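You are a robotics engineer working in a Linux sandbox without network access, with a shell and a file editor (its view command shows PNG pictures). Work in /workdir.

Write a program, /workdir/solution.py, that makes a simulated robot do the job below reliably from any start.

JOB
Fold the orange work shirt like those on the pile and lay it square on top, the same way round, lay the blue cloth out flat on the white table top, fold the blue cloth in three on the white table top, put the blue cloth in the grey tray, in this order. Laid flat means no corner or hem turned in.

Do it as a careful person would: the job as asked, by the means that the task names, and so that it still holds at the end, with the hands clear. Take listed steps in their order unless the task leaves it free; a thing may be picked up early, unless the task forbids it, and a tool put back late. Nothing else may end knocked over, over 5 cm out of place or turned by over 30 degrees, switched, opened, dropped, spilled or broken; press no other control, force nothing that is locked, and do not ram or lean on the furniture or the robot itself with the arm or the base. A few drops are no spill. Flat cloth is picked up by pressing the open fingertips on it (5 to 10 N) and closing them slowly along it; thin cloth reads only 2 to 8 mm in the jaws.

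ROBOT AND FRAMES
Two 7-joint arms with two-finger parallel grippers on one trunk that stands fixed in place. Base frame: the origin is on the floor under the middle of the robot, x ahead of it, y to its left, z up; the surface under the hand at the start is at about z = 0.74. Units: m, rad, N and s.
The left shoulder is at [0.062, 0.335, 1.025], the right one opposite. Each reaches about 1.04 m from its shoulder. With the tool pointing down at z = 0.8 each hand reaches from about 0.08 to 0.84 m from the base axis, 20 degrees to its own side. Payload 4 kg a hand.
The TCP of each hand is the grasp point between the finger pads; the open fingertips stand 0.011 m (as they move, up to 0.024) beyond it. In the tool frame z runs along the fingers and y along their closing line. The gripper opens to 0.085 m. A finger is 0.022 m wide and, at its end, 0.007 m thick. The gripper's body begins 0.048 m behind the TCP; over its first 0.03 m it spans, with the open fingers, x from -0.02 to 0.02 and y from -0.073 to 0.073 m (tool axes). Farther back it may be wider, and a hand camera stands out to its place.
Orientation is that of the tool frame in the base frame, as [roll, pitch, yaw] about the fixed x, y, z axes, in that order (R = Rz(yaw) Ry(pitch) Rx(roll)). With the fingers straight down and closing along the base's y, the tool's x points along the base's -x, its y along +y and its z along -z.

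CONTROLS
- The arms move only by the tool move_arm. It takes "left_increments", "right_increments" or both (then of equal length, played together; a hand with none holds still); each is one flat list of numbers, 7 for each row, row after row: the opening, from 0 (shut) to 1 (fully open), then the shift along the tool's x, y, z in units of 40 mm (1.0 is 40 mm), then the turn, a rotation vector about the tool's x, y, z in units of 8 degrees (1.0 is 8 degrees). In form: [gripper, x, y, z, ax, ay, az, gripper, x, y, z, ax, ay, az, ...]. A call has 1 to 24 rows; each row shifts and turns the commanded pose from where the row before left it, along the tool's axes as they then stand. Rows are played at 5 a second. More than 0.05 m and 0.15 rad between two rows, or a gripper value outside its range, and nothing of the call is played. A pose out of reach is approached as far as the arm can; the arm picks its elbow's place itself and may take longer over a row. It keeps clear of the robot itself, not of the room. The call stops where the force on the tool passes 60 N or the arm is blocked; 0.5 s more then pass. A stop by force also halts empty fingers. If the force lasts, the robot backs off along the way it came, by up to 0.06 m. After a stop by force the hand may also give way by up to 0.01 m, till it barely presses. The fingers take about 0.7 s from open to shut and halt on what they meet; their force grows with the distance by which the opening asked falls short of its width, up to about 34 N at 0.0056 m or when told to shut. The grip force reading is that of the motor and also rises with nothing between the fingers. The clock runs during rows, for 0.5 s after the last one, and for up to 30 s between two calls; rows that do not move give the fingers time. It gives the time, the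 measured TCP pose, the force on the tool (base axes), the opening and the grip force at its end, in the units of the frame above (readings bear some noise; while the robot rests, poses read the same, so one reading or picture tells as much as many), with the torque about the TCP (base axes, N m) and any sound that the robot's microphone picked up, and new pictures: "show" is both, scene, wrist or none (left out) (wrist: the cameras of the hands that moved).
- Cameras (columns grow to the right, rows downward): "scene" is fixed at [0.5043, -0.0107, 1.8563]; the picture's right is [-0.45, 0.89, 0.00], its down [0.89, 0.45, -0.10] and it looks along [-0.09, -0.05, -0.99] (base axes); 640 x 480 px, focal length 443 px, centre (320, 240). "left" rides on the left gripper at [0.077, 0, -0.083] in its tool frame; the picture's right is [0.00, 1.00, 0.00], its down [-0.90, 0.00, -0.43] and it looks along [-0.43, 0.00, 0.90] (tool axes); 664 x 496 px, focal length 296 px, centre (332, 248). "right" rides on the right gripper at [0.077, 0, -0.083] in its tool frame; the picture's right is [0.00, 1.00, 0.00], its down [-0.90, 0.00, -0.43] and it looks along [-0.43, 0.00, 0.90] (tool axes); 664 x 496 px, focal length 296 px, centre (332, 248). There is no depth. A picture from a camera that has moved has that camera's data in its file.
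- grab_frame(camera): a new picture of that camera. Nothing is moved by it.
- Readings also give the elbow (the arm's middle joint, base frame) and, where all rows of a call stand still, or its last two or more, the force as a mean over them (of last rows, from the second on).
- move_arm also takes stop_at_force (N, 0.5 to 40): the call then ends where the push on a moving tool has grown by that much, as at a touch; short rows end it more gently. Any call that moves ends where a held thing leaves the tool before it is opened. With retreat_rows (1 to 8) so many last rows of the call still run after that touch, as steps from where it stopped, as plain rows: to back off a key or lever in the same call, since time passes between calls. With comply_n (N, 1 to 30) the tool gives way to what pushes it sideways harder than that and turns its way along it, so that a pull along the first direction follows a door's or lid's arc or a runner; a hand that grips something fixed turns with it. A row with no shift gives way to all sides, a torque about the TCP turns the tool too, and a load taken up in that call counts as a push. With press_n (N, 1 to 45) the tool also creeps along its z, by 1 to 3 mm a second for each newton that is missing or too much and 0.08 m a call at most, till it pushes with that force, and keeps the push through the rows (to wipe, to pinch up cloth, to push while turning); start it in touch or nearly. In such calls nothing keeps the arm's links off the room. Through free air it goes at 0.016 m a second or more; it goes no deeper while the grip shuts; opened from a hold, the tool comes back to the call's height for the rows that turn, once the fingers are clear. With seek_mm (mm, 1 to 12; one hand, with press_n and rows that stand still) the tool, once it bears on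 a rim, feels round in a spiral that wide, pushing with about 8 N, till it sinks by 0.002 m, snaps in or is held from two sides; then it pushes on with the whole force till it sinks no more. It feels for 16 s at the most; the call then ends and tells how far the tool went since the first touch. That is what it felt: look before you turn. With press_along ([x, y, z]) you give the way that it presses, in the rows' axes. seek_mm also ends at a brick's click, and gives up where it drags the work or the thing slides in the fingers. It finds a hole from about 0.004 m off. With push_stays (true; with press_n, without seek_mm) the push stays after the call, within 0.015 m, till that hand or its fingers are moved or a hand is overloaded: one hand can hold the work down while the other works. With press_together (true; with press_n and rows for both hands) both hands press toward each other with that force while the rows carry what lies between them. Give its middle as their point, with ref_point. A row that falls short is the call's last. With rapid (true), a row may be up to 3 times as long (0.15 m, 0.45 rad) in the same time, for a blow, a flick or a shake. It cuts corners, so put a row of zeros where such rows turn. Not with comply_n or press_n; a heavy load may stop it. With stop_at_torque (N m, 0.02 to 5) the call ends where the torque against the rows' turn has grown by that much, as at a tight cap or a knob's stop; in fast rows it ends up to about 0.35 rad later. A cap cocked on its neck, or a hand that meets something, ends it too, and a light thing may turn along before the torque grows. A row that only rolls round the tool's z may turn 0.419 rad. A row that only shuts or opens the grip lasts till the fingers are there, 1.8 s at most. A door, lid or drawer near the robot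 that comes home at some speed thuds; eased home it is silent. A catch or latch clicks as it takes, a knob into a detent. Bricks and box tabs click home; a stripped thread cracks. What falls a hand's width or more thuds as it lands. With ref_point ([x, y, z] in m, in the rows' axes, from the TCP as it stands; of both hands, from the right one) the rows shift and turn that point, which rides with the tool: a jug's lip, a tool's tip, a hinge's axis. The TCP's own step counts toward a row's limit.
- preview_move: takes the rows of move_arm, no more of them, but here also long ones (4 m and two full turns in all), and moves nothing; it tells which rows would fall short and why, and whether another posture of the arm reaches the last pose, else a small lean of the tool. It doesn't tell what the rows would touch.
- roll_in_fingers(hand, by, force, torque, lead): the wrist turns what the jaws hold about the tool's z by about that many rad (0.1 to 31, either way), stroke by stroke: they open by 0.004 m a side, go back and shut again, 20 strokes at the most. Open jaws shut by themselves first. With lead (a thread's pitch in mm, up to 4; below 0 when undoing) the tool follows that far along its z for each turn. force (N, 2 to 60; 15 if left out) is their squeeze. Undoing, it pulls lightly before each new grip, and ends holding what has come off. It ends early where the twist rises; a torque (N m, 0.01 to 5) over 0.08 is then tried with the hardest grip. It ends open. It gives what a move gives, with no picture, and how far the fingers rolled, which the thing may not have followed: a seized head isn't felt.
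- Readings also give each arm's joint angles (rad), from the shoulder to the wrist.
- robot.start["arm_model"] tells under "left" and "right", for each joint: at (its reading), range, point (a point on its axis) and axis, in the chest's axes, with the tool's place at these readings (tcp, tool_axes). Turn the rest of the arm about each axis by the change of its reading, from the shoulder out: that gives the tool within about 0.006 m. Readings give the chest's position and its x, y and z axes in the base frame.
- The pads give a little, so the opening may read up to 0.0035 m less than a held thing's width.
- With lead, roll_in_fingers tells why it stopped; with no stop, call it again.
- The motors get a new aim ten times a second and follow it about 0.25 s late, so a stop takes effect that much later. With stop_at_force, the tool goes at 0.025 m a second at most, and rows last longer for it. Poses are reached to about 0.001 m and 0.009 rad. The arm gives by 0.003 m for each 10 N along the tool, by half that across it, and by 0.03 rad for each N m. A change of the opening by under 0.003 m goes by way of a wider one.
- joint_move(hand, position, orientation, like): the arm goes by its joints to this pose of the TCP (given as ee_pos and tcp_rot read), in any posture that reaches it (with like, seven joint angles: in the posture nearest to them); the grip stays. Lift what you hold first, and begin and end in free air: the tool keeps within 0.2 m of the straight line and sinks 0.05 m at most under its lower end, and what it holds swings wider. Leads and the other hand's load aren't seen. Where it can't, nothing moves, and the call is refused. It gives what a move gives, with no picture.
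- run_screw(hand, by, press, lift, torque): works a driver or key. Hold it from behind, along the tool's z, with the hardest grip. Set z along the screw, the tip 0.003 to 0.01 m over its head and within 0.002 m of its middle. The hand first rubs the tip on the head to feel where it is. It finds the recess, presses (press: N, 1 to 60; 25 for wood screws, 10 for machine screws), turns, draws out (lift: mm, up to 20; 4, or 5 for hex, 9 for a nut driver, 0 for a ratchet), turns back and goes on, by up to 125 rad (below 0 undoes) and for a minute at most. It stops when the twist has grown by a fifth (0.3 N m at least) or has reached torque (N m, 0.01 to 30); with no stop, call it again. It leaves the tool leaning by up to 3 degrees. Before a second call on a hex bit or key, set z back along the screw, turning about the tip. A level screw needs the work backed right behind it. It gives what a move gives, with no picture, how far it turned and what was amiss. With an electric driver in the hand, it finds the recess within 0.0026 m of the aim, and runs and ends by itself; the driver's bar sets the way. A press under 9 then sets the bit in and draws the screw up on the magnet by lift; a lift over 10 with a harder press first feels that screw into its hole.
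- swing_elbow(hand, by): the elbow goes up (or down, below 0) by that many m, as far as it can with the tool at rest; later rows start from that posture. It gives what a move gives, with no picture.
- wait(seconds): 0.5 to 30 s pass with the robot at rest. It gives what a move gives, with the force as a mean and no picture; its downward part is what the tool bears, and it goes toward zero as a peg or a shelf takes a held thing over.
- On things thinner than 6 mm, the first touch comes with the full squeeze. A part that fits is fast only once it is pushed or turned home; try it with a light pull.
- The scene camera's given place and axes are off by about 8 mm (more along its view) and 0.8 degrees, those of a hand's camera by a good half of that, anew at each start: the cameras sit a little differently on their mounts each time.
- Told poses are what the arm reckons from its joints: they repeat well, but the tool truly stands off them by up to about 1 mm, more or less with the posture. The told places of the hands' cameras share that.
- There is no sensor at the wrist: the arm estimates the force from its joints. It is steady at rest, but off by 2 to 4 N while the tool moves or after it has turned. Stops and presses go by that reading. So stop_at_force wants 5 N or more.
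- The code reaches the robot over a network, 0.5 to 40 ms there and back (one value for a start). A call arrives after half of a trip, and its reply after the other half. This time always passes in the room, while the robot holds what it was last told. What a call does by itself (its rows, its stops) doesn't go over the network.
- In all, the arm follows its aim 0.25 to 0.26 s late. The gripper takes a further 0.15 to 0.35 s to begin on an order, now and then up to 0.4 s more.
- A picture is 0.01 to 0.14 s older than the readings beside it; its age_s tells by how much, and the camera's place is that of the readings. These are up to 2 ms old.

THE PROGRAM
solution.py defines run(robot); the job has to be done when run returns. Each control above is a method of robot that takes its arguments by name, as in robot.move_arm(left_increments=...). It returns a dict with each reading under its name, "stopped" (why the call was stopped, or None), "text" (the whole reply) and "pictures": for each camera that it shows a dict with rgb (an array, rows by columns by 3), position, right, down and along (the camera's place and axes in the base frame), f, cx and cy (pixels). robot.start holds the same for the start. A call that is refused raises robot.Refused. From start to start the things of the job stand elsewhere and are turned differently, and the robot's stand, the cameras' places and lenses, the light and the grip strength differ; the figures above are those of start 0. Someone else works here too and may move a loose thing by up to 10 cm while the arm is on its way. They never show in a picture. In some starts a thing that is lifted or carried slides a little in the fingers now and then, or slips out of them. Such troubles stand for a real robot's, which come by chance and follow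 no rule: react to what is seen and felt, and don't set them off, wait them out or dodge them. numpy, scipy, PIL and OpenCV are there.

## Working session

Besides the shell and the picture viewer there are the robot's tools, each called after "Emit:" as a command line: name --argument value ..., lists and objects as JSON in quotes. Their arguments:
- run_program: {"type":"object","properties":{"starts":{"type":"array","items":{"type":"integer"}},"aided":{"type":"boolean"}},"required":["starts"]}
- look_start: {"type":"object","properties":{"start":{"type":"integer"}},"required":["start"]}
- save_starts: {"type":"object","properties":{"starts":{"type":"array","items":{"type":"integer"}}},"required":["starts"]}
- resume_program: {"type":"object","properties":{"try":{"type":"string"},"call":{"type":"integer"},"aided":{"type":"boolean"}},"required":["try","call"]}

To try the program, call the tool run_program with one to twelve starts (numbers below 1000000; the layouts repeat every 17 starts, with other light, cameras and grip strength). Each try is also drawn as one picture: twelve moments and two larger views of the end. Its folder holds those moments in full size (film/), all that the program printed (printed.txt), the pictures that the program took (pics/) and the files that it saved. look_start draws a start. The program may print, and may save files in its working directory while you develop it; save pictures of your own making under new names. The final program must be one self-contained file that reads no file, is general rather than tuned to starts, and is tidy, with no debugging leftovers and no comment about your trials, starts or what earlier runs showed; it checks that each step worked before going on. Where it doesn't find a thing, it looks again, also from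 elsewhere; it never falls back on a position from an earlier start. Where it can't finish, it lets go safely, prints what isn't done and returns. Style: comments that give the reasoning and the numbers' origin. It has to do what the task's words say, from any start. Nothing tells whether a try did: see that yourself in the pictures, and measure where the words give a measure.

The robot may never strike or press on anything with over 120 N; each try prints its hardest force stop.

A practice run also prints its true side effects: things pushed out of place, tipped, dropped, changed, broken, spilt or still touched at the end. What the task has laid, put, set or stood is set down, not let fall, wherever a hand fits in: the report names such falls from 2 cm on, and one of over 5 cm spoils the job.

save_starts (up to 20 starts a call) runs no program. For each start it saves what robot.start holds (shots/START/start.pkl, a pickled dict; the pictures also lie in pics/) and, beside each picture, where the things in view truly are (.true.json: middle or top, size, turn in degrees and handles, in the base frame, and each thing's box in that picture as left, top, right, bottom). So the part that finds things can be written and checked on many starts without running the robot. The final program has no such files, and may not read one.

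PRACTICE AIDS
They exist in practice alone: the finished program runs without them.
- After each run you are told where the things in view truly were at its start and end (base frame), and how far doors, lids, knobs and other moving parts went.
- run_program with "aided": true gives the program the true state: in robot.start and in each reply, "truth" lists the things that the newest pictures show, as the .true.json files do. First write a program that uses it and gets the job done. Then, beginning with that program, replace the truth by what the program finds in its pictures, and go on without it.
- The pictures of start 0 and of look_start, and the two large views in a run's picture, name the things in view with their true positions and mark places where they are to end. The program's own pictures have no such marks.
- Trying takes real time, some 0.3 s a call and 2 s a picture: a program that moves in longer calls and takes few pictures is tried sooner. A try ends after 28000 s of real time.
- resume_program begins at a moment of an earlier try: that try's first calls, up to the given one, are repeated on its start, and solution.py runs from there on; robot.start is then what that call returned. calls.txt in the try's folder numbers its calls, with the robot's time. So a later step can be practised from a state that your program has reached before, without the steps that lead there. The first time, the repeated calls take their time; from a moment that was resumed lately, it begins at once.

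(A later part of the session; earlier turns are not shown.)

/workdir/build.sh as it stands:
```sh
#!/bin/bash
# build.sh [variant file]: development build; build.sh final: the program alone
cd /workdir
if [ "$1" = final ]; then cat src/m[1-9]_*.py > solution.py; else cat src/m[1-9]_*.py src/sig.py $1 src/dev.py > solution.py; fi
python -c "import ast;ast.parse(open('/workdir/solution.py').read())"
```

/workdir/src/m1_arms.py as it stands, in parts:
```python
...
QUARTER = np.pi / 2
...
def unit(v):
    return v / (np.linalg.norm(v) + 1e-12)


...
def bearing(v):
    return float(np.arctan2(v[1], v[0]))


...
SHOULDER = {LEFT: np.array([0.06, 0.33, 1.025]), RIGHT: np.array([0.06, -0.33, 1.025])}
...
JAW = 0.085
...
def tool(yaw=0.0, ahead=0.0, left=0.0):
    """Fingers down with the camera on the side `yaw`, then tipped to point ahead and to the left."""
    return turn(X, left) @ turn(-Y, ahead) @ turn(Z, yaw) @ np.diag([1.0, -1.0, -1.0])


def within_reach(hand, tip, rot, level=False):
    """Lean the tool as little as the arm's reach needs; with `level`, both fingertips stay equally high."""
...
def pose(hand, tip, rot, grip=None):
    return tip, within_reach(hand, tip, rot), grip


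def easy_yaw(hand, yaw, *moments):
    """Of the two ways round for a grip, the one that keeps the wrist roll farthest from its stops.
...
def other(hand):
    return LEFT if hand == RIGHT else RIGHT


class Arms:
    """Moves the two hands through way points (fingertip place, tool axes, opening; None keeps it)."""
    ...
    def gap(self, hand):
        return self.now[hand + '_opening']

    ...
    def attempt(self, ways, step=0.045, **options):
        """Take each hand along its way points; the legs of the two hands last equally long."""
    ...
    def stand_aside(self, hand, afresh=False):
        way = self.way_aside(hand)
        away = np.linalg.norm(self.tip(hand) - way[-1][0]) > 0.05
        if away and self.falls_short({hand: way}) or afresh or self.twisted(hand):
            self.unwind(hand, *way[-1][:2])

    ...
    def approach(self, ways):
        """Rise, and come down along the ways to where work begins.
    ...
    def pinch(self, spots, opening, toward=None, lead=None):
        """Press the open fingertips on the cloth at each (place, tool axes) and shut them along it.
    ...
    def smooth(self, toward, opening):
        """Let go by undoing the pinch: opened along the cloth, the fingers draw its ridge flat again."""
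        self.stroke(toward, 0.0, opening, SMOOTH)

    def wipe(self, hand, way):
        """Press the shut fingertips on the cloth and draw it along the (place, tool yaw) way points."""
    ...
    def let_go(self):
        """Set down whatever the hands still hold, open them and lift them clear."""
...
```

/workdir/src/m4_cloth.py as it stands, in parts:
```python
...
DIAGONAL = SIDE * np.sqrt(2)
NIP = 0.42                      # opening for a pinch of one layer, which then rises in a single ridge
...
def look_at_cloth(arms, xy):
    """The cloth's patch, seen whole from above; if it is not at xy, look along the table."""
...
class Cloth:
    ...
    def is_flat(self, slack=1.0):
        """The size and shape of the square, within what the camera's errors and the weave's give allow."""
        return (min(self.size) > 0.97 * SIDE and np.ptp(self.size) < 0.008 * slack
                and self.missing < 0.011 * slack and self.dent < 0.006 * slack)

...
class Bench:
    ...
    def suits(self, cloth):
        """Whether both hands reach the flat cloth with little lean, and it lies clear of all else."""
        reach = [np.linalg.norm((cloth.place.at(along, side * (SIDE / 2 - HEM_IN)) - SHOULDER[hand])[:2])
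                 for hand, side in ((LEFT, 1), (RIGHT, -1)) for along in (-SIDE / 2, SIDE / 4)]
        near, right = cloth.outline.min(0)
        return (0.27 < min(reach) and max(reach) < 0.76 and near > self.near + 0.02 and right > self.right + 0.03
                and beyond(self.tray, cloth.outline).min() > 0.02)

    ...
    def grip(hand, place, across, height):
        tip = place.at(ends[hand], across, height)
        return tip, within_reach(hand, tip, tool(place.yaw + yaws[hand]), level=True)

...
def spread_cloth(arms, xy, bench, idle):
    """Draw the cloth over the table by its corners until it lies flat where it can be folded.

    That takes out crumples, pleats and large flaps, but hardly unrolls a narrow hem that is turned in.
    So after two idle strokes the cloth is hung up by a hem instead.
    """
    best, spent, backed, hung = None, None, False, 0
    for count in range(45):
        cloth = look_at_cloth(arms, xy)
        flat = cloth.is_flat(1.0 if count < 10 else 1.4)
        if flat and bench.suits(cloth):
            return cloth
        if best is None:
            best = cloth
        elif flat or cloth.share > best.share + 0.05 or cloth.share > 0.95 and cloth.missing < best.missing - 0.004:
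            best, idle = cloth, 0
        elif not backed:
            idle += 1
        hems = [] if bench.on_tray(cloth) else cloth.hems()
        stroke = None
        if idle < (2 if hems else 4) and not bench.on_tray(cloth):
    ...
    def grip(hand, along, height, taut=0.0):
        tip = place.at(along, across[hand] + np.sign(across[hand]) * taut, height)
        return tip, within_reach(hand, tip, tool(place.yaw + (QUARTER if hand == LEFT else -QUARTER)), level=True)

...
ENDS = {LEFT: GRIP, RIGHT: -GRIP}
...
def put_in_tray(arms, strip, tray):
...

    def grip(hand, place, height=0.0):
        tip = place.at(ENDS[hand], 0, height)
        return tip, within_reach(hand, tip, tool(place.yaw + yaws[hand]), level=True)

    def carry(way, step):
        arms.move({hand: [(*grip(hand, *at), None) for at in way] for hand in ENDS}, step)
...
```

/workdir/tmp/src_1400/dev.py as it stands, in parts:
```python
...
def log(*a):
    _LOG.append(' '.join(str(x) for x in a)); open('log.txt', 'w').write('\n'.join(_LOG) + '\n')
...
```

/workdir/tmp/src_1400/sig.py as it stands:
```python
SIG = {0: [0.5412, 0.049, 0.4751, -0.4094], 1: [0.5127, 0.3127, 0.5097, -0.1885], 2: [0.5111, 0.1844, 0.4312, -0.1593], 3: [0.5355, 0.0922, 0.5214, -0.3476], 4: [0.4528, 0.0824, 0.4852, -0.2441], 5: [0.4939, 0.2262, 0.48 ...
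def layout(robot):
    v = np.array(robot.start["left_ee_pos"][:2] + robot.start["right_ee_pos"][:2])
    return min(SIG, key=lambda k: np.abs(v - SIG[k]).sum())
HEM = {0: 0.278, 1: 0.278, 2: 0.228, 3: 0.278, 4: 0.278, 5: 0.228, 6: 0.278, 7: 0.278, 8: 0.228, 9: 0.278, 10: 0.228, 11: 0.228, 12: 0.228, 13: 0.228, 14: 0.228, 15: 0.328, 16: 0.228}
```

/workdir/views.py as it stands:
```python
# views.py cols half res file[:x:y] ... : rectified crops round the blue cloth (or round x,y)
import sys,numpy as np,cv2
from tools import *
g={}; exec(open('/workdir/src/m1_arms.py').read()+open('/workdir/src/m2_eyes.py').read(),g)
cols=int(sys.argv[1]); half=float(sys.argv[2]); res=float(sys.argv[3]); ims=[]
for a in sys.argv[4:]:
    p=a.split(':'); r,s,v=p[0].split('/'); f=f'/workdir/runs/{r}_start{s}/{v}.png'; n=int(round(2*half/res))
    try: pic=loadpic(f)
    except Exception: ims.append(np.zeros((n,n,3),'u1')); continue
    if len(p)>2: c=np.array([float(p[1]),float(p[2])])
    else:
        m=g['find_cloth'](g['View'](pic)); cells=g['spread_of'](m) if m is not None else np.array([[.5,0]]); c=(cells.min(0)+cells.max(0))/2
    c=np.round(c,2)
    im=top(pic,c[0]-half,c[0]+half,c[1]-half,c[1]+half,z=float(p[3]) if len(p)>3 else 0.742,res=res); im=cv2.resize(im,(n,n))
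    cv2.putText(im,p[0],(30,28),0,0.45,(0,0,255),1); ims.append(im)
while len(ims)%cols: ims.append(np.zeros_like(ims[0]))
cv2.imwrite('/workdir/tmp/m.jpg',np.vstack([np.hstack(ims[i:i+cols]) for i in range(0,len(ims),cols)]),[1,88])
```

```bash
cd /workdir && grep -n "^  v" runs/078_start4/log.txt | sed -n '4,12p;26,34p' | cut -c1-170; python views.py 4 0.19 0.0008 078/4/v06 078/4/v07 078/4/v12 078/4/v20
```

```text
9:  v04 r CLOTH own[[0.643,-0.148],[0.548,0.08],[0.312,0.015],[0.392,-0.231]] top0.747 open0.98 
12:  v05 r CLOTH own[[0.708,-0.178],[0.607,0.052],[0.37,-0.013],[0.455,-0.262]] top0.747 open1.0 
15:  v06 r CLOTH own[[0.644,-0.147],[0.548,0.081],[0.306,0.02],[0.392,-0.23]] top0.746 open1.0 
20:  v07 r CLOTH own[[0.637,-0.206],[0.634,0.043],[0.389,0.073],[0.392,-0.164]] top0.759 open0.95 
23:  v08 r CLOTH own[[0.529,-0.279],[0.551,-0.03],[0.309,0.025],[0.269,-0.231,0.745]] top0.749 open1.0 
24:  v09 r CLOTH own[[0.529,-0.279],[0.551,-0.03],[0.309,0.025],[0.269,-0.231,0.745]] top0.749 open1.0 
27:  v10 r CLOTH own[[0.573,-0.338],[0.59,-0.087],[0.348,-0.034],[0.311,-0.292,0.745]] top0.748 open1.0 
30:  v11 r CLOTH own[[0.531,-0.281],[0.551,-0.033],[0.307,0.025],[0.27,-0.234,0.745]] top0.748 open1.0 
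31:  v12 r CLOTH own[[0.531,-0.281],[0.551,-0.033],[0.307,0.025],[0.27,-0.234,0.745]] top0.748 open1.0 
86:  v26 r CLOTH own[[0.434,0.115],[0.448,-0.136],[0.698,-0.158],[0.699,0.108,0.746]] top0.746 open1.0 
87:  v27 r CLOTH own[[0.434,0.115],[0.448,-0.136],[0.698,-0.158],[0.699,0.108,0.746]] top0.746 open1.0 
90:  v28 l CLOTH own[[0.38,0.167],[0.398,-0.085],[0.646,-0.104],[0.646,0.159,0.746]] top0.746 open1.0
95:  v29 r CLOTH own[[0.649,0.03,0.746],[0.408,0.038],[0.392,-0.212],[0.627,-0.197]] top0.757 open0.95 
98:  v30 r CLOTH own[[0.6,0.004],[0.355,-0.009],[0.338,-0.262],[0.595,-0.25,0.749]] top0.75 open0.99 
103:  v31 r CLOTH own[[0.445,-0.003],[0.359,-0.013],[0.354,-0.261],[0.404,-0.248,0.757]] top0.758 open0.36 
105:  v32 l CLOTH own[[0.445,-0.003],[0.359,-0.013],[0.354,-0.261],[0.404,-0.248,0.757]] top0.758 open0.36 
108:  v33 l CLOTH own[[0.445,-0.003],[0.359,-0.013],[0.354,-0.261],[0.404,-0.248,0.757]] top0.758 open0.36 tray[0.618,0.193]170.0
111:  v34 r CLOTH own[[0.445,-0.003],[0.359,-0.013],[0.354,-0.261],[0.404,-0.248,0.757]] top0.758 open0.36 
```

View /workdir/tmp/m.jpg

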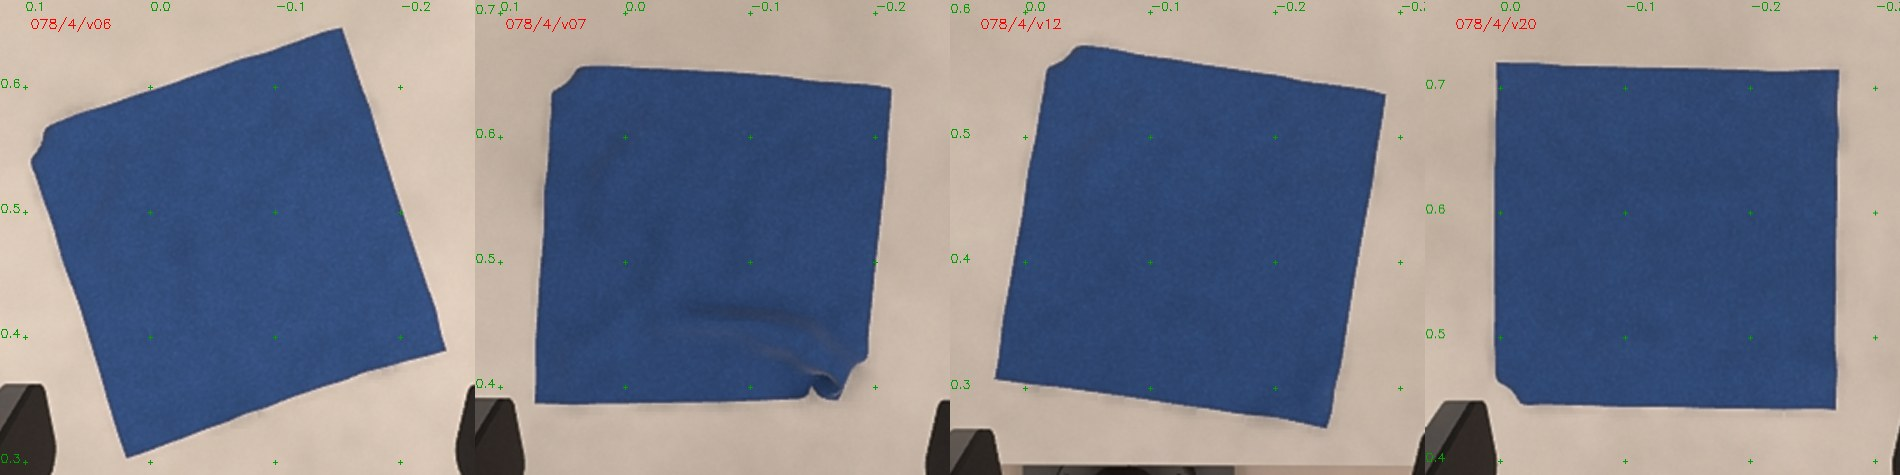

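```bash
cd /workdir && sed -n '17,23p' runs/078_start4/calls.txt | cut -c1-120; cat > src/x18.py <<'E'


def experiment(robot):
    _A['cloth'] = True
    arms = Arms(robot)
    xy = (0.477, -0.069)
    for kind in KINDS:
        cloth = look_at_cloth(arms, xy)
        xy = cloth.middle
        if cloth.missing < 0.011:
            break
        way = unit(cloth.place.origin - cloth.worst)
        hand = min(SHOULDER, key=lambda hand: np.linalg.norm(cloth.worst - SHOULDER[hand]))
        arms.stand_aside(other(hand))
        tip = cloth.worst + (cloth.missing + kind[1]) * way
        yaw = easy_yaw(hand, bearing(way), (tip, 0))
        log('KIND', kind)
        if kind[0] == 'rub':
            arms.wipe(hand, [(tip + s * kind[2] * way, yaw) for s in np.linspace(0, 1, 6)])
    cloth = look_at_cloth(arms, xy)


KINDS = [('rub', 0.012, 0.03), ('rub', 0.012, 0.03), ('rub', 0.01, -0.04), ('rub', 0.005, 0.03)]
E
./build.sh src/x18.py
grep -h "Cloth(P" runs/0[5-7]*/log.txt | awk '{for(i=1;i<=NF;i++){if($i=="sh")sh=$(i+1); if($i=="miss")m=$(i+1); if($i=="dent")d=$(i+1)}; if(sh>0.96 && m>0.013 && d<0.005) n++; if(sh>0.96)t++} END{print n,t}'
for f in runs/0[4-7]*/log.txt; do awk -v f=$f '/Cloth\(P/{for(i=1;i<=NF;i++){if($i=="sh")sh=$(i+1); if($i=="miss")m=$(i+1); if($i=="dent")d=$(i+1)}; if(sh>0.96 && m>0.0125 && d<0.007) {n++; s=s" "m}} END{if(n>1)print f,n,s}' $f; done
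```

```text
17 52.9 s move_arm
18 56.0 s move_arm
19 58.8 s move_arm
20 58.8 s grab_frame
21 61.6 s move_arm
22 63.4 s move_arm
23 64.5 s move_arm
23 85
runs/077_start104/log.txt 4  0.016 0.017 0.018 0.021
runs/077_start113/log.txt 3  0.026 0.023 0.031
runs/078_start4/log.txt 20  0.018 0.018 0.018 0.033 0.018 0.018 0.019 0.019 0.019 0.018 0.018 0.018 0.018 0.016 0.017 0.016 0.018 0.017 0.017 0.015
```

Emit:
resume_program --try "078_start4" --call 20 --aided true

```text
start 4: the program ran to its end; ended at 123 s after 26 calls; force stops 0; side effects: none; picture: runs/079_start4/film.png
truly, at the start (base frame, m): orange work shirt middle [0.645, -0.3, 0.742], its own corners (two of the hem, then the upper outer ends) [[0.278, -0.051, 0.742], [0.278, -0.549, 0.742], [0.827, -0.662, 0.741], [0.827, 0.062, 0.741]], the middle of its top edge [0.959, -0.3, 0.742], 100% lying open; blue cloth middle [0.419, 0.107, 0.753], its own corners [[0.337, 0.182, 0.742], [0.384, 0.105, 0.741], [0.396, -0.016, 0.741], [0.552, 0.087, 0.741]], 43% lying open; white table top top [0.63, -0.3, 0.74], turned -90.0 degrees; wash tray top [0.692, 0.263, 0.744], turned 170.0 degrees; grey tray middle [0.692, 0.263, 0.757], turned 170.0 degrees
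truly, at the end (base frame, m): orange work shirt middle [0.786, -0.808, 0.769], its own corners (two of the hem, then the upper outer ends) [[0.725, -0.693, 0.75], [0.646, -0.703, 0.742], [0.742, -0.707, 0.741], [0.772, -0.649, 0.745]], the middle of its top edge [0.842, -0.699, 0.766], 19% lying open; blue cloth middle [0.488, -0.046, 0.741], its own corners [[0.652, -0.129, 0.741], [0.557, 0.098, 0.741], [0.321, 0.036, 0.741], [0.402, -0.212, 0.741]], 99% lying open; white table top top [0.63, -0.3, 0.74], turned -90.0 degrees; wash tray top [0.692, 0.263, 0.744], turned 170.0 degrees; grey tray middle [0.692, 0.263, 0.757], turned 170.0 degrees
```

```bash
cd /workdir && cut -c1-170 runs/079_start4/log.txt; python views.py 5 0.19 0.001 079/4/v01 079/4/v02 079/4/v03 079/4/v04 079/4/v05
```

```text
  v01 r CLOTH own[[0.643,-0.148],[0.548,0.08],[0.312,0.015],[0.392,-0.231]] top0.747 open0.98 tray[0.692,0.263]170.0
[61s c2] look_at_cloth ((0.477,-0.069)) -> Cloth(P(0.479,-0.069,17.9) sh 1.052 size 0.271 0.269 dent 0.004 miss 0.018 [0.7, 1.1, 1.0] False)
KIND ('rub', 0.012, 0.03)
[71s c6] wipe l [[0.55, 0.07], [0.54, 0.05], [0.54, 0.05]]
  v02 r CLOTH own[[0.643,-0.148],[0.546,0.073],[0.313,0.015],[0.392,-0.231]] top0.752 open0.97 
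[76s c8] look_at_cloth ([0.48, -0.07, 0.74]) -> Cloth(P(0.480,-0.070,17.9) sh 1.039 size 0.272 0.267 dent 0.004 miss 0.024 [0.7, 1.1, 1.4] False)
KIND ('rub', 0.012, 0.03)
[87s c12] wipe l [[0.55, 0.07], [0.54, 0.05], [0.54, 0.04]]
  v03 r CLOTH own[[0.643,-0.148],[0.546,0.068],[0.313,0.015],[0.392,-0.231]] top0.753 open0.96 
[93s c14] look_at_cloth ([0.48, -0.072, 0.74]) -> Cloth(P(0.480,-0.070,17.9) sh 1.034 size 0.272 0.267 dent 0.004 miss 0.028 [0.6, 1.1, 1.4] False)
KIND ('rub', 0.01, -0.04)
[104s c18] wipe l [[0.55, 0.07], [0.57, 0.09], [0.57, 0.1]]
  v04 r CLOTH own[[0.652,-0.129],[0.562,0.103],[0.321,0.036],[0.402,-0.212]] top0.745 open1.0 
[109s c20] look_at_cloth ([0.479, -0.073, 0.74]) -> Cloth(P(0.490,-0.048,18.1) sh 1.066 size 0.272 0.271 dent 0.004 miss 0.015 [0.9, 1.1, 1.1] False)
KIND ('rub', 0.005, 0.03)
[118s c24] wipe l [[0.57, 0.11], [0.56, 0.08], [0.55, 0.08]]
  v05 r CLOTH own[[0.652,-0.129],[0.557,0.098],[0.321,0.036],[0.402,-0.212]] top0.748 open0.99 
[122s c26] look_at_cloth ([0.49, -0.049, 0.74]) -> Cloth(P(0.489,-0.049,17.9) sh 1.057 size 0.272 0.270 dent 0.004 miss 0.020 [0.7, 1.0, 1.3] False)
real 87
```

View /workdir/tmp/m.jpg

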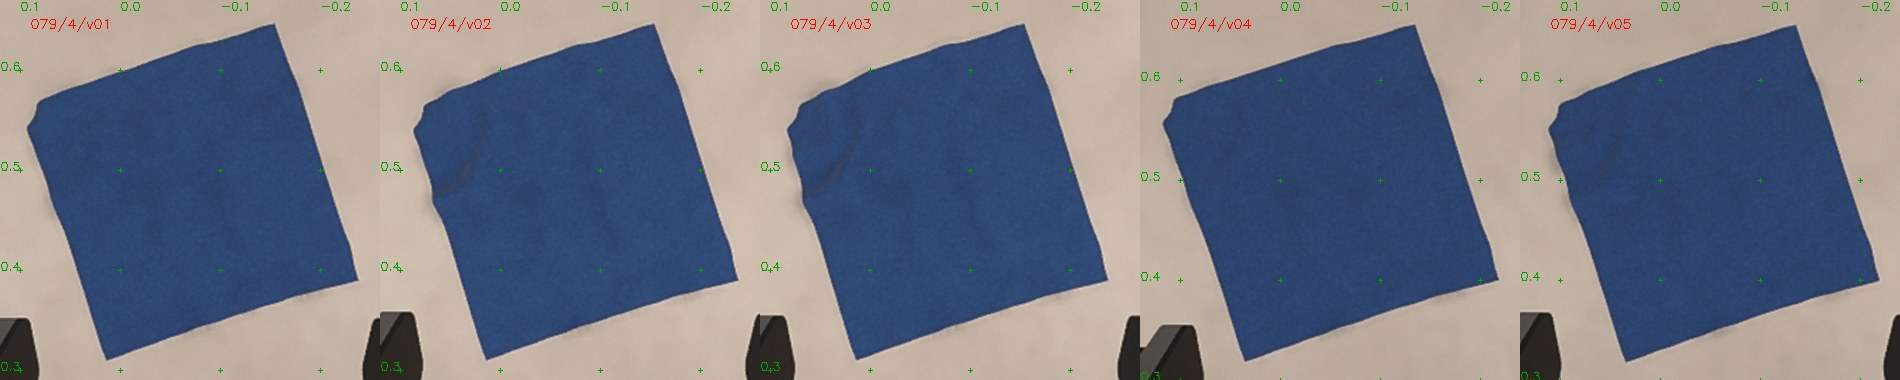

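```bash
cd /workdir && cat > src/x18.py <<'E'


def experiment(robot):
    _A['cloth'] = True
    arms = Arms(robot)
    xy = (0.477, -0.069)
    for kind in KINDS:
        cloth = look_at_cloth(arms, xy)
        xy = cloth.middle
        if cloth.missing < 0.011:
            break
        way = unit(cloth.place.origin - cloth.worst)
        hand = min(SHOULDER, key=lambda hand: np.linalg.norm(cloth.worst - SHOULDER[hand]))
        arms.stand_aside(other(hand))
        tip = cloth.worst + (cloth.missing + kind[1]) * way
        yaw = easy_yaw(hand, bearing(way) + QUARTER, (tip, 0))
        log('KIND', kind)
        arms.pinch({hand: (tip, tool(yaw))}, NIP, {hand: kind[2] * way})
        if kind[0] == 'strip':
            spare = other(hand)
            at = tip + 0.2 * way
            arms.approach({spare: [pose(spare, at + h * Z, tool(), 0.5) for h in (0.05, 0.006)]})
            arms.attempt({spare: [(None, None, None)] * 8}, press_n=15, push_stays=True)
            t = arms.tip(hand)
            g = max(arms.gap(hand) - 0.0005, 0.001) / JAW
            log(arms.attempt({hand: [(t + 0.01 * Z, None, g), (t + 0.05 * Z - 0.04 * way, None, g)]}, 0.008), arms.gap(hand), arms.now[hand + '_wrist_force'])
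            arms.let_go()
        else:
            arms.smooth({hand: way}, NIP)
    cloth = look_at_cloth(arms, xy)


KINDS = [('pinch', 0.008, 1), ('pinch', 0.008, -1), ('strip', 0.008, 1), ('strip', 0.008, -1)]
E
./build.sh src/x18.py
```

```text
(no output)
```

Emit:
resume_program --try "078_start4" --call 20 --aided true

```text
start 4: the program ran to its end; ended at 140 s after 36 calls; force stops 0; side effects: none; picture: runs/080_start4/film.png
truly, at the start (base frame, m): orange work shirt middle [0.645, -0.3, 0.742], its own corners (two of the hem, then the upper outer ends) [[0.278, -0.051, 0.742], [0.278, -0.549, 0.742], [0.827, -0.662, 0.741], [0.827, 0.062, 0.741]], the middle of its top edge [0.959, -0.3, 0.742], 100% lying open; blue cloth middle [0.419, 0.107, 0.753], its own corners [[0.337, 0.182, 0.742], [0.384, 0.105, 0.741], [0.396, -0.016, 0.741], [0.552, 0.087, 0.741]], 43% lying open; white table top top [0.63, -0.3, 0.74], turned -90.0 degrees; wash tray top [0.692, 0.263, 0.744], turned 170.0 degrees; grey tray middle [0.692, 0.263, 0.757], turned 170.0 degrees
truly, at the end (base frame, m): orange work shirt middle [0.786, -0.808, 0.769], its own corners (two of the hem, then the upper outer ends) [[0.725, -0.693, 0.75], [0.646, -0.703, 0.742], [0.742, -0.707, 0.741], [0.772, -0.649, 0.745]], the middle of its top edge [0.842, -0.699, 0.766], 19% lying open; blue cloth middle [0.511, -0.011, 0.743], its own corners [[0.674, -0.069, 0.741], [0.566, 0.11, 0.741], [0.361, 0.081, 0.741], [0.43, -0.177, 0.741]], 88% lying open; white table top top [0.63, -0.3, 0.74], turned -90.0 degrees; wash tray top [0.692, 0.263, 0.744], turned 170.0 degrees; grey tray middle [0.692, 0.263, 0.757], turned 170.0 degrees
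```

```bash
cd /workdir && cut -c1-170 runs/080_start4/log.txt; python views.py 5 0.19 0.001 $(ls runs/080_start4/v*.png | sed 's/runs\/080_start4/080\/4/; s/.png//')
```

```text
  v01 r CLOTH own[[0.643,-0.148],[0.548,0.08],[0.312,0.015],[0.392,-0.231]] top0.747 open0.98 tray[0.692,0.263]170.0
[61s c2] look_at_cloth ((0.477,-0.069)) -> Cloth(P(0.480,-0.069,17.9) sh 1.051 size 0.271 0.269 dent 0.004 miss 0.018 [1.1, 0.7, 1.1] False)
KIND ('pinch', 0.008, 1)
  stroke 0.42>0.00 l[0.549, 0.062, 0.742] gap 1.9 3.3s
  stroke 0.00>0.42 l[0.556, 0.075, 0.741] gap 36.5 3.4s
  v02 r CLOTH own[[0.643,-0.148],[0.553,0.087],[0.312,0.015],[0.392,-0.231]] top0.751 open0.98 
[77s c8] look_at_cloth ([0.48, -0.071, 0.74]) -> Cloth(P(0.480,-0.070,17.9) sh 1.047 size 0.272 0.268 dent 0.004 miss 0.020 [1.1, 0.7, 1.0] False)
KIND ('pinch', 0.008, -1)
  stroke 0.42>0.00 l[0.565, 0.086, 0.742] gap 2.4 3.3s
  stroke 0.00>0.42 l[0.574, 0.103, 0.741] gap 36.0 3.3s
  v03 r CLOTH own[[0.657,-0.123],[0.559,0.105],[0.327,0.041],[0.408,-0.207]] top0.753 open0.98 
[92s c14] look_at_cloth ([0.48, -0.071, 0.74]) -> Cloth(P(0.495,-0.044,18.0) sh 1.054 size 0.270 0.270 dent 0.004 miss 0.020 [0.9, 1.0, 1.1] False)
KIND ('strip', 0.008, 1)
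  stroke 0.42>0.00 l[0.564, 0.088, 0.742] gap 2.4 3.3s
None 0.0031 [-0.9, -4.0, -3.7]
  !c22 ['stopped in row 3 (right hand): the held thing left the tool; the commanded pose is now the measured one'] [0.581 0.12  0.838] [ 0.482 -0.075  0.794]
  v04 r CLOTH own[[0.66,-0.1],[0.554,0.097],[0.348,0.061],[0.412,-0.197]] top0.758 open0.91 
[116s c25] look_at_cloth ([0.495, -0.045, 0.74]) -> Cloth(P(0.501,-0.036,16.7) sh 0.970 size 0.269 0.270 dent 0.014 miss 0.030 [0.8, 1.2, 1.1] False)
KIND ('strip', 0.008, -1)
  stroke 0.42>0.00 l[0.582, 0.112, 0.742] gap 2.4 3.3s
None 0.0019 [-3.7, -4.2, -2.5]
  !c33 ['stopped in row 3 (right hand): the held thing left the tool; the commanded pose is now the measured one'] [0.6   0.148 0.837] [ 0.481 -0.076  0.792]
  v05 r CLOTH own[[0.674,-0.069],[0.566,0.11],[0.361,0.081],[0.43,-0.177]] top0.759 open0.88 
[140s c36] look_at_cloth ([0.498, -0.039, 0.74]) -> Cloth(P(0.517,-0.013,17.7) sh 0.938 size 0.269 0.271 dent 0.009 miss 0.042 [0.7, 0.9, 3.0, 1.2] False)
real 124
```

View /workdir/tmp/m.jpg

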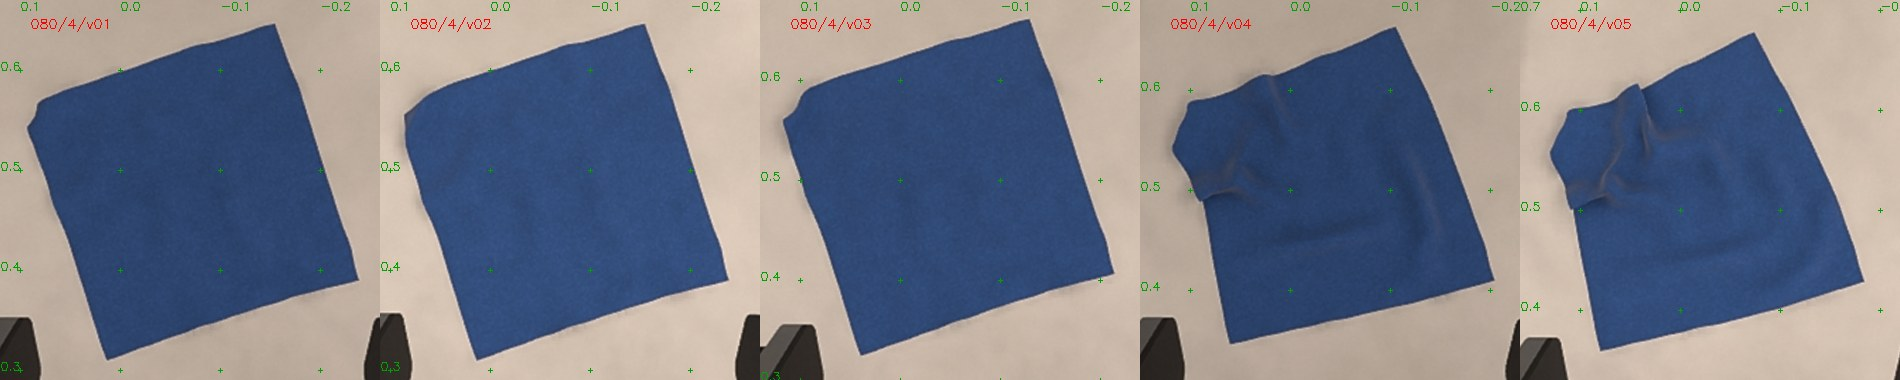

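```bash
cd /workdir && cat > src/x18.py <<'E'


def experiment(robot):
    _A['cloth'] = True
    arms = Arms(robot)
    xy = (0.477, -0.069)
    for kind in KINDS:
        cloth = look_at_cloth(arms, xy)
        xy = cloth.middle
        if cloth.missing < 0.011:
            break
        way = unit(cloth.place.origin - cloth.worst)
        log('KIND', kind)
        if kind[0] == 'pinch':
            hand = min(SHOULDER, key=lambda hand: np.linalg.norm(cloth.worst - SHOULDER[hand]))
            arms.stand_aside(other(hand))
            tip = cloth.worst + (cloth.missing + kind[1]) * way
            yaw = easy_yaw(hand, bearing(way) + QUARTER, (tip, 0))
            arms.pinch({hand: (tip, tool(yaw))}, NIP, {hand: kind[2] * way})
            arms.smooth({hand: way}, NIP)
        else:
            tip = cloth.worst + (DIAGONAL - 0.02) * way
            hand = min(SHOULDER, key=lambda hand: np.linalg.norm(tip - SHOULDER[hand]))
            arms.stand_aside(other(hand))
            arms.wipe(hand, [(tip + s * 0.05 * way, bearing(tip - SHOULDER[hand])) for s in np.linspace(0, 1, 4)])
    cloth = look_at_cloth(arms, xy)


KINDS = [('pinch', 0.008, 1), ('wipe',), ('pinch', 0.0, 1), ('wipe',), ('pinch', 0.016, 1), ('wipe',)]
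E
./build.sh src/x18.py
```

```text
(no output)
```

Emit:
resume_program --try "078_start4" --call 20 --aided true

```text
start 4: the program ran to its end; ended at 142 s after 39 calls; force stops 0; side effects: none; picture: runs/081_start4/film.png
truly, at the start (base frame, m): orange work shirt middle [0.645, -0.3, 0.742], its own corners (two of the hem, then the upper outer ends) [[0.278, -0.051, 0.742], [0.278, -0.549, 0.742], [0.827, -0.662, 0.741], [0.827, 0.062, 0.741]], the middle of its top edge [0.959, -0.3, 0.742], 100% lying open; blue cloth middle [0.419, 0.107, 0.753], its own corners [[0.337, 0.182, 0.742], [0.384, 0.105, 0.741], [0.396, -0.016, 0.741], [0.552, 0.087, 0.741]], 43% lying open; white table top top [0.63, -0.3, 0.74], turned -90.0 degrees; wash tray top [0.692, 0.263, 0.744], turned 170.0 degrees; grey tray middle [0.692, 0.263, 0.757], turned 170.0 degrees
truly, at the end (base frame, m): orange work shirt middle [0.786, -0.808, 0.769], its own corners (two of the hem, then the upper outer ends) [[0.725, -0.693, 0.75], [0.646, -0.703, 0.742], [0.742, -0.707, 0.741], [0.772, -0.649, 0.745]], the middle of its top edge [0.842, -0.699, 0.766], 19% lying open; blue cloth middle [0.416, -0.194, 0.741], its own corners [[0.576, -0.282, 0.741], [0.491, -0.061, 0.741], [0.254, -0.101, 0.741], [0.321, -0.358, 0.741]], 98% lying open; white table top top [0.63, -0.3, 0.74], turned -90.0 degrees; wash tray top [0.692, 0.263, 0.744], turned 170.0 degrees; grey tray middle [0.692, 0.263, 0.757], turned 170.0 degrees
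```

```bash
cd /workdir && cut -c1-170 runs/081_start4/log.txt; python views.py 7 0.19 0.0014 $(ls runs/081_start4/v*.png | sed 's/runs\/081_start4/081\/4/; s/.png//')
```

```text
  v01 r CLOTH own[[0.643,-0.148],[0.548,0.08],[0.312,0.015],[0.392,-0.231]] top0.747 open0.98 tray[0.692,0.263]170.0
[61s c2] look_at_cloth ((0.477,-0.069)) -> Cloth(P(0.480,-0.069,17.9) sh 1.051 size 0.271 0.269 dent 0.004 miss 0.018 [1.1, 0.7, 1.1] False)
KIND ('pinch', 0.008, 1)
  stroke 0.42>0.00 l[0.55, 0.062, 0.742] gap 2.4 3.4s
  stroke 0.00>0.42 l[0.556, 0.075, 0.741] gap 36.0 3.3s
  v02 r CLOTH own[[0.643,-0.148],[0.545,0.068],[0.312,0.015],[0.392,-0.231]] top0.751 open0.97 
[78s c8] look_at_cloth ([0.48, -0.071, 0.74]) -> Cloth(P(0.480,-0.070,17.9) sh 1.045 size 0.272 0.268 dent 0.004 miss 0.027 [0.7, 1.1, 0.9] False)
KIND ('wipe',)
[84s c11] wipe r [[0.41, -0.21], [0.38, -0.25]]
  v03 r CLOTH own[[0.621,-0.193],[0.532,0.029],[0.296,-0.019],[0.369,-0.274]] top0.75 open0.99 
[86s c13] look_at_cloth ([0.48, -0.072, 0.74]) -> Cloth(P(0.460,-0.114,16.4) sh 1.057 size 0.273 0.271 dent 0.004 miss 0.024 [1.0, 0.9, 0.9] False)
KIND ('pinch', 0.0, 1)
  stroke 0.42>0.00 l[0.536, 0.018, 0.742] gap 2.4 3.3s
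  stroke 0.00>0.42 l[0.542, 0.031, 0.741] gap 35.5 3.3s
  v04 r CLOTH own[[0.621,-0.193],[0.53,0.024],[0.296,-0.019],[0.369,-0.274]] top0.751 open0.98 
[104s c19] look_at_cloth ([0.46, -0.114, 0.74]) -> Cloth(P(0.461,-0.113,16.3) sh 1.054 size 0.273 0.271 dent 0.004 miss 0.027 [0.9, 1.0, 1.0] False)
KIND ('wipe',)
[110s c22] wipe r [[0.39, -0.25], [0.36, -0.29]]
  v05 r CLOTH own[[0.599,-0.237],[0.514,-0.014],[0.276,-0.058],[0.345,-0.315]] top0.75 open0.99 
  v06 r CLOTH own[[0.599,-0.237],[0.514,-0.014],[0.276,-0.058],[0.345,-0.315]] top0.75 open0.99 
[114s c26] look_at_cloth ([0.46, -0.114, 0.74]) -> Cloth(P(0.441,-0.155,15.4) sh 1.060 size 0.274 0.271 dent 0.004 miss 0.023 [0.8, 0.9, 1.2] False)
KIND ('pinch', 0.016, 1)
  stroke 0.42>0.00 l[0.512, -0.037, 0.742] gap 2.4 3.3s
  stroke 0.00>0.42 l[0.519, -0.025, 0.74] gap 36.5 3.4s
  v07 r CLOTH own[[0.599,-0.237],[0.51,-0.026],[0.276,-0.058],[0.345,-0.315]] top0.753 open0.98 
[131s c32] look_at_cloth ([0.44, -0.155, 0.74]) -> Cloth(P(0.441,-0.155,15.3) sh 1.053 size 0.273 0.271 dent 0.003 miss 0.030 [0.7, 1.2, 1.0] False)
KIND ('wipe',)
[137s c35] wipe r [[0.36, -0.29], [0.34, -0.33]]
  v08 r CLOTH own[[0.576,-0.282],[0.491,-0.061],[0.254,-0.101],[0.321,-0.358]] top0.751 open0.98 
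  v09 r CLOTH own[[0.576,-0.282],[0.491,-0.061],[0.254,-0.101],[0.321,-0.358]] top0.751 open0.98 
[142s c39] look_at_cloth ([0.439, -0.156, 0.74]) -> Cloth(P(0.418,-0.198,15.0) sh 1.060 size 0.274 0.271 dent 0.004 miss 0.026 [0.6, 0.9, 1.2] False)
real 126
```

View /workdir/tmp/m.jpg

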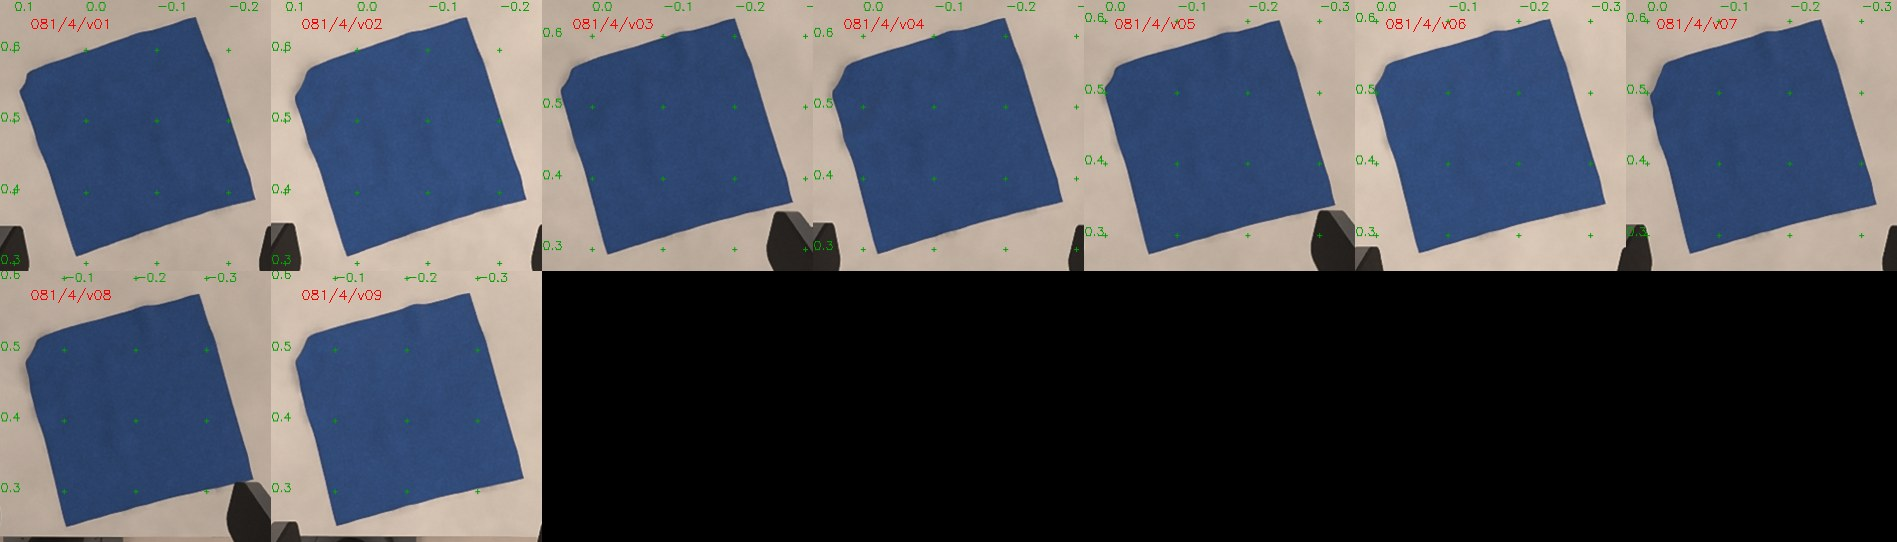

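```bash
cd /workdir && python - <<'E'
s=open('src/m4_cloth.py').read()
s=s.replace("""        flat = cloth.is_flat(1.0 if count < 10 else 1.4)
        if flat and bench.suits(cloth):
            return cloth
""","""        flat = cloth.is_flat(1.0 if count < 10 else 1.4 if count < 25 else 2.0)
        if flat and bench.suits(cloth):
            if not cloth.is_flat(1.4):
                print('Not done: a tip of the cloth stays turned in; it is folded as it is.')
            return cloth
""")
s=s.replace("""    def grip(hand, place, height=0.0):
        tip = place.at(ENDS[hand], 0, height)
        return tip, within_reach(hand, tip, tool(place.yaw + yaws[hand]), level=True)
""","""    def grip(hand, place, height=0.0):
        # Aloft, the wrists lean to their own sides: over a tray that points ahead, the left forearm passes the right wrist.
        tip, apart = place.at(ENDS[hand], 0, height), -np.sign(ENDS[hand]) * 0.25 * (height > 0.1)
        return tip, within_reach(hand, tip, tool(place.yaw + yaws[hand], left=apart), level=True)
""")
open('src/m4_cloth.py','w').write(s)
E
./build.sh ""
```

```text
(no output)
```

Emit:
run_program --starts '[13,11,2,14]' --aided true

```text
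start 13: the program ran to its end; ended at 365 s after 122 calls; force stops 0; side effects: none; picture: runs/082_start13/film.png
truly, at the start (base frame, m): orange work shirt middle [0.595, -0.35, 0.742], its own corners (two of the hem, then the upper outer ends) [[0.228, -0.101, 0.742], [0.228, -0.599, 0.742], [0.777, -0.712, 0.741], [0.777, 0.012, 0.741]], the middle of its top edge [0.909, -0.35, 0.742], 100% lying open; blue cloth middle [0.369, 0.057, 0.753], its own corners [[0.287, 0.132, 0.742], [0.334, 0.055, 0.741], [0.346, -0.066, 0.741], [0.502, 0.037, 0.741]], 43% lying open; white table top top [0.58, -0.35, 0.74], turned -90.0 degrees; wash tray top [0.71, 0.276, 0.744], turned 180.0 degrees
truly, at the end (base frame, m): orange work shirt middle [0.378, -0.797, 0.79], its own corners (two of the hem, then the upper outer ends) [[0.538, -0.748, 0.781], [0.509, -0.815, 0.781], [0.406, -0.756, 0.788], [0.442, -0.841, 0.78]], the middle of its top edge [0.554, -0.785, 0.781], 29% lying open; blue cloth middle [0.708, 0.299, 0.748], its own corners [[0.844, 0.293, 0.748], [0.818, 0.354, 0.745], [0.573, 0.316, 0.745], [0.588, 0.243, 0.748]], 36% lying open; white table top top [0.58, -0.35, 0.74], turned -90.0 degrees; wash tray top [0.713, 0.279, 0.744], turned -175.0 degrees; grey tray middle [0.713, 0.279, 0.757], turned -175.0 degrees; folded orange work shirt middle [0.392, -0.785, 0.769], turned -88.0 degrees; folded orange work shirt middle [0.408, -0.783, 0.749], turned -89.0 degrees

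start 11: the program ran to its end; ended at 372 s after 128 calls; force stops 0; side effects: none; picture: runs/082_start11/film.png
truly, at the start (base frame, m): orange work shirt middle [0.595, -0.25, 0.742], its own corners (two of the hem, then the upper outer ends) [[0.228, -0.001, 0.742], [0.228, -0.499, 0.742], [0.777, -0.612, 0.741], [0.777, 0.112, 0.741]], the middle of its top edge [0.909, -0.25, 0.742], 100% lying open; blue cloth middle [0.369, 0.157, 0.753], its own corners [[0.287, 0.232, 0.742], [0.334, 0.155, 0.741], [0.346, 0.034, 0.741], [0.502, 0.137, 0.741]], 43% lying open; white table top top [0.58, -0.25, 0.74], turned -90.0 degrees; wash tray top [0.754, 0.329, 0.744], turned 61.0 degrees; grey tray middle [0.754, 0.329, 0.757], turned 61.0 degrees
truly, at the end (base frame, m): orange work shirt middle [0.374, -0.681, 0.79], its own corners (two of the hem, then the upper outer ends) [[0.538, -0.613, 0.781], [0.511, -0.699, 0.781], [0.402, -0.624, 0.79], [0.45, -0.709, 0.78]], the middle of its top edge [0.549, -0.678, 0.783], 28% lying open; blue cloth middle [0.746, 0.332, 0.748], its own corners [[0.705, 0.2, 0.745], [0.84, 0.423, 0.749], [0.797, 0.46, 0.745], [0.654, 0.275, 0.745]], 38% lying open; white table top top [0.58, -0.25, 0.74], turned -90.0 degrees; wash tray top [0.753, 0.329, 0.744], turned 61.0 degrees; folded orange work shirt middle [0.392, -0.676, 0.769], turned -88.0 degrees; grey tray middle [0.753, 0.329, 0.757], turned 61.0 degrees; folded orange work shirt middle [0.408, -0.675, 0.749], turned -89.0 degrees

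start 2: the program ran to its end; ended at 374 s after 132 calls; force stops 0; side effects: none; picture: runs/082_start2/film.png
truly, at the start (base frame, m): orange work shirt middle [0.595, -0.25, 0.742], its own corners (two of the hem, then the upper outer ends) [[0.228, -0.001, 0.742], [0.228, -0.499, 0.742], [0.777, -0.612, 0.741], [0.777, 0.112, 0.741]], the middle of its top edge [0.909, -0.25, 0.742], 100% lying open; blue cloth middle [0.369, 0.157, 0.753], its own corners [[0.287, 0.232, 0.742], [0.334, 0.155, 0.741], [0.346, 0.034, 0.741], [0.502, 0.137, 0.741]], 43% lying open; white table top top [0.58, -0.25, 0.74], turned -90.0 degrees; wash tray top [0.591, 0.444, 0.744], turned -172.0 degrees; grey tray middle [0.591, 0.444, 0.757], turned -172.0 degrees
truly, at the end (base frame, m): orange work shirt middle [0.37, -0.686, 0.791], its own corners (two of the hem, then the upper outer ends) [[0.523, -0.664, 0.781], [0.5, -0.695, 0.78], [0.407, -0.636, 0.795], [0.428, -0.717, 0.78]], the middle of its top edge [0.551, -0.675, 0.781], 29% lying open; blue cloth middle [0.595, 0.436, 0.749], its own corners [[0.468, 0.367, 0.745], [0.729, 0.416, 0.746], [0.706, 0.507, 0.752], [0.467, 0.456, 0.745]], 36% lying open; white table top top [0.58, -0.25, 0.74], turned -90.0 degrees; wash tray top [0.592, 0.438, 0.744], turned -174.0 degrees; folded orange work shirt middle [0.389, -0.677, 0.769], turned -88.0 degrees; grey tray middle [0.592, 0.438, 0.757], turned -174.0 degrees; folded orange work shirt middle [0.406, -0.675, 0.749], turned -89.0 degrees

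start 14: the program ran to its end; ended at 456 s after 166 calls; force stops 0; side effects: none; picture: runs/082_start14/film.png
truly, at the start (base frame, m): orange work shirt middle [0.595, -0.15, 0.742], its own corners (two of the hem, then the upper outer ends) [[0.228, 0.099, 0.742], [0.228, -0.399, 0.742], [0.777, -0.512, 0.741], [0.777, 0.212, 0.741]], the middle of its top edge [0.909, -0.15, 0.742], 100% lying open; blue cloth middle [0.369, 0.257, 0.753], its own corners [[0.287, 0.332, 0.742], [0.334, 0.255, 0.741], [0.346, 0.134, 0.741], [0.502, 0.237, 0.741]], 43% lying open; white table top top [0.58, -0.15, 0.74], turned -90.0 degrees; wash tray top [0.677, 0.355, 0.744], turned -176.0 degrees; grey tray middle [0.677, 0.355, 0.757], turned -176.0 degrees
truly, at the end (base frame, m): orange work shirt middle [0.373, -0.588, 0.79], its own corners (two of the hem, then the upper outer ends) [[0.52, -0.521, 0.781], [0.501, -0.611, 0.781], [0.412, -0.542, 0.796], [0.441, -0.618, 0.78]], the middle of its top edge [0.562, -0.588, 0.781], 30% lying open; blue cloth middle [0.678, 0.372, 0.748], its own corners [[0.806, 0.418, 0.745], [0.562, 0.409, 0.755], [0.545, 0.314, 0.745], [0.809, 0.32, 0.746]], 38% lying open; white table top top [0.58, -0.15, 0.74], turned -90.0 degrees; wash tray top [0.674, 0.358, 0.744], turned -176.0 degrees; folded orange work shirt middle [0.388, -0.583, 0.769], turned -87.0 degrees; folded orange work shirt middle [0.405, -0.582, 0.749], turned -89.0 degrees; grey tray middle [0.674, 0.358, 0.757], turned -176.0 degrees
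Trying again: stopped in row 13 (left hand): the held thing left the tool; the commanded pose is now the measured one
```

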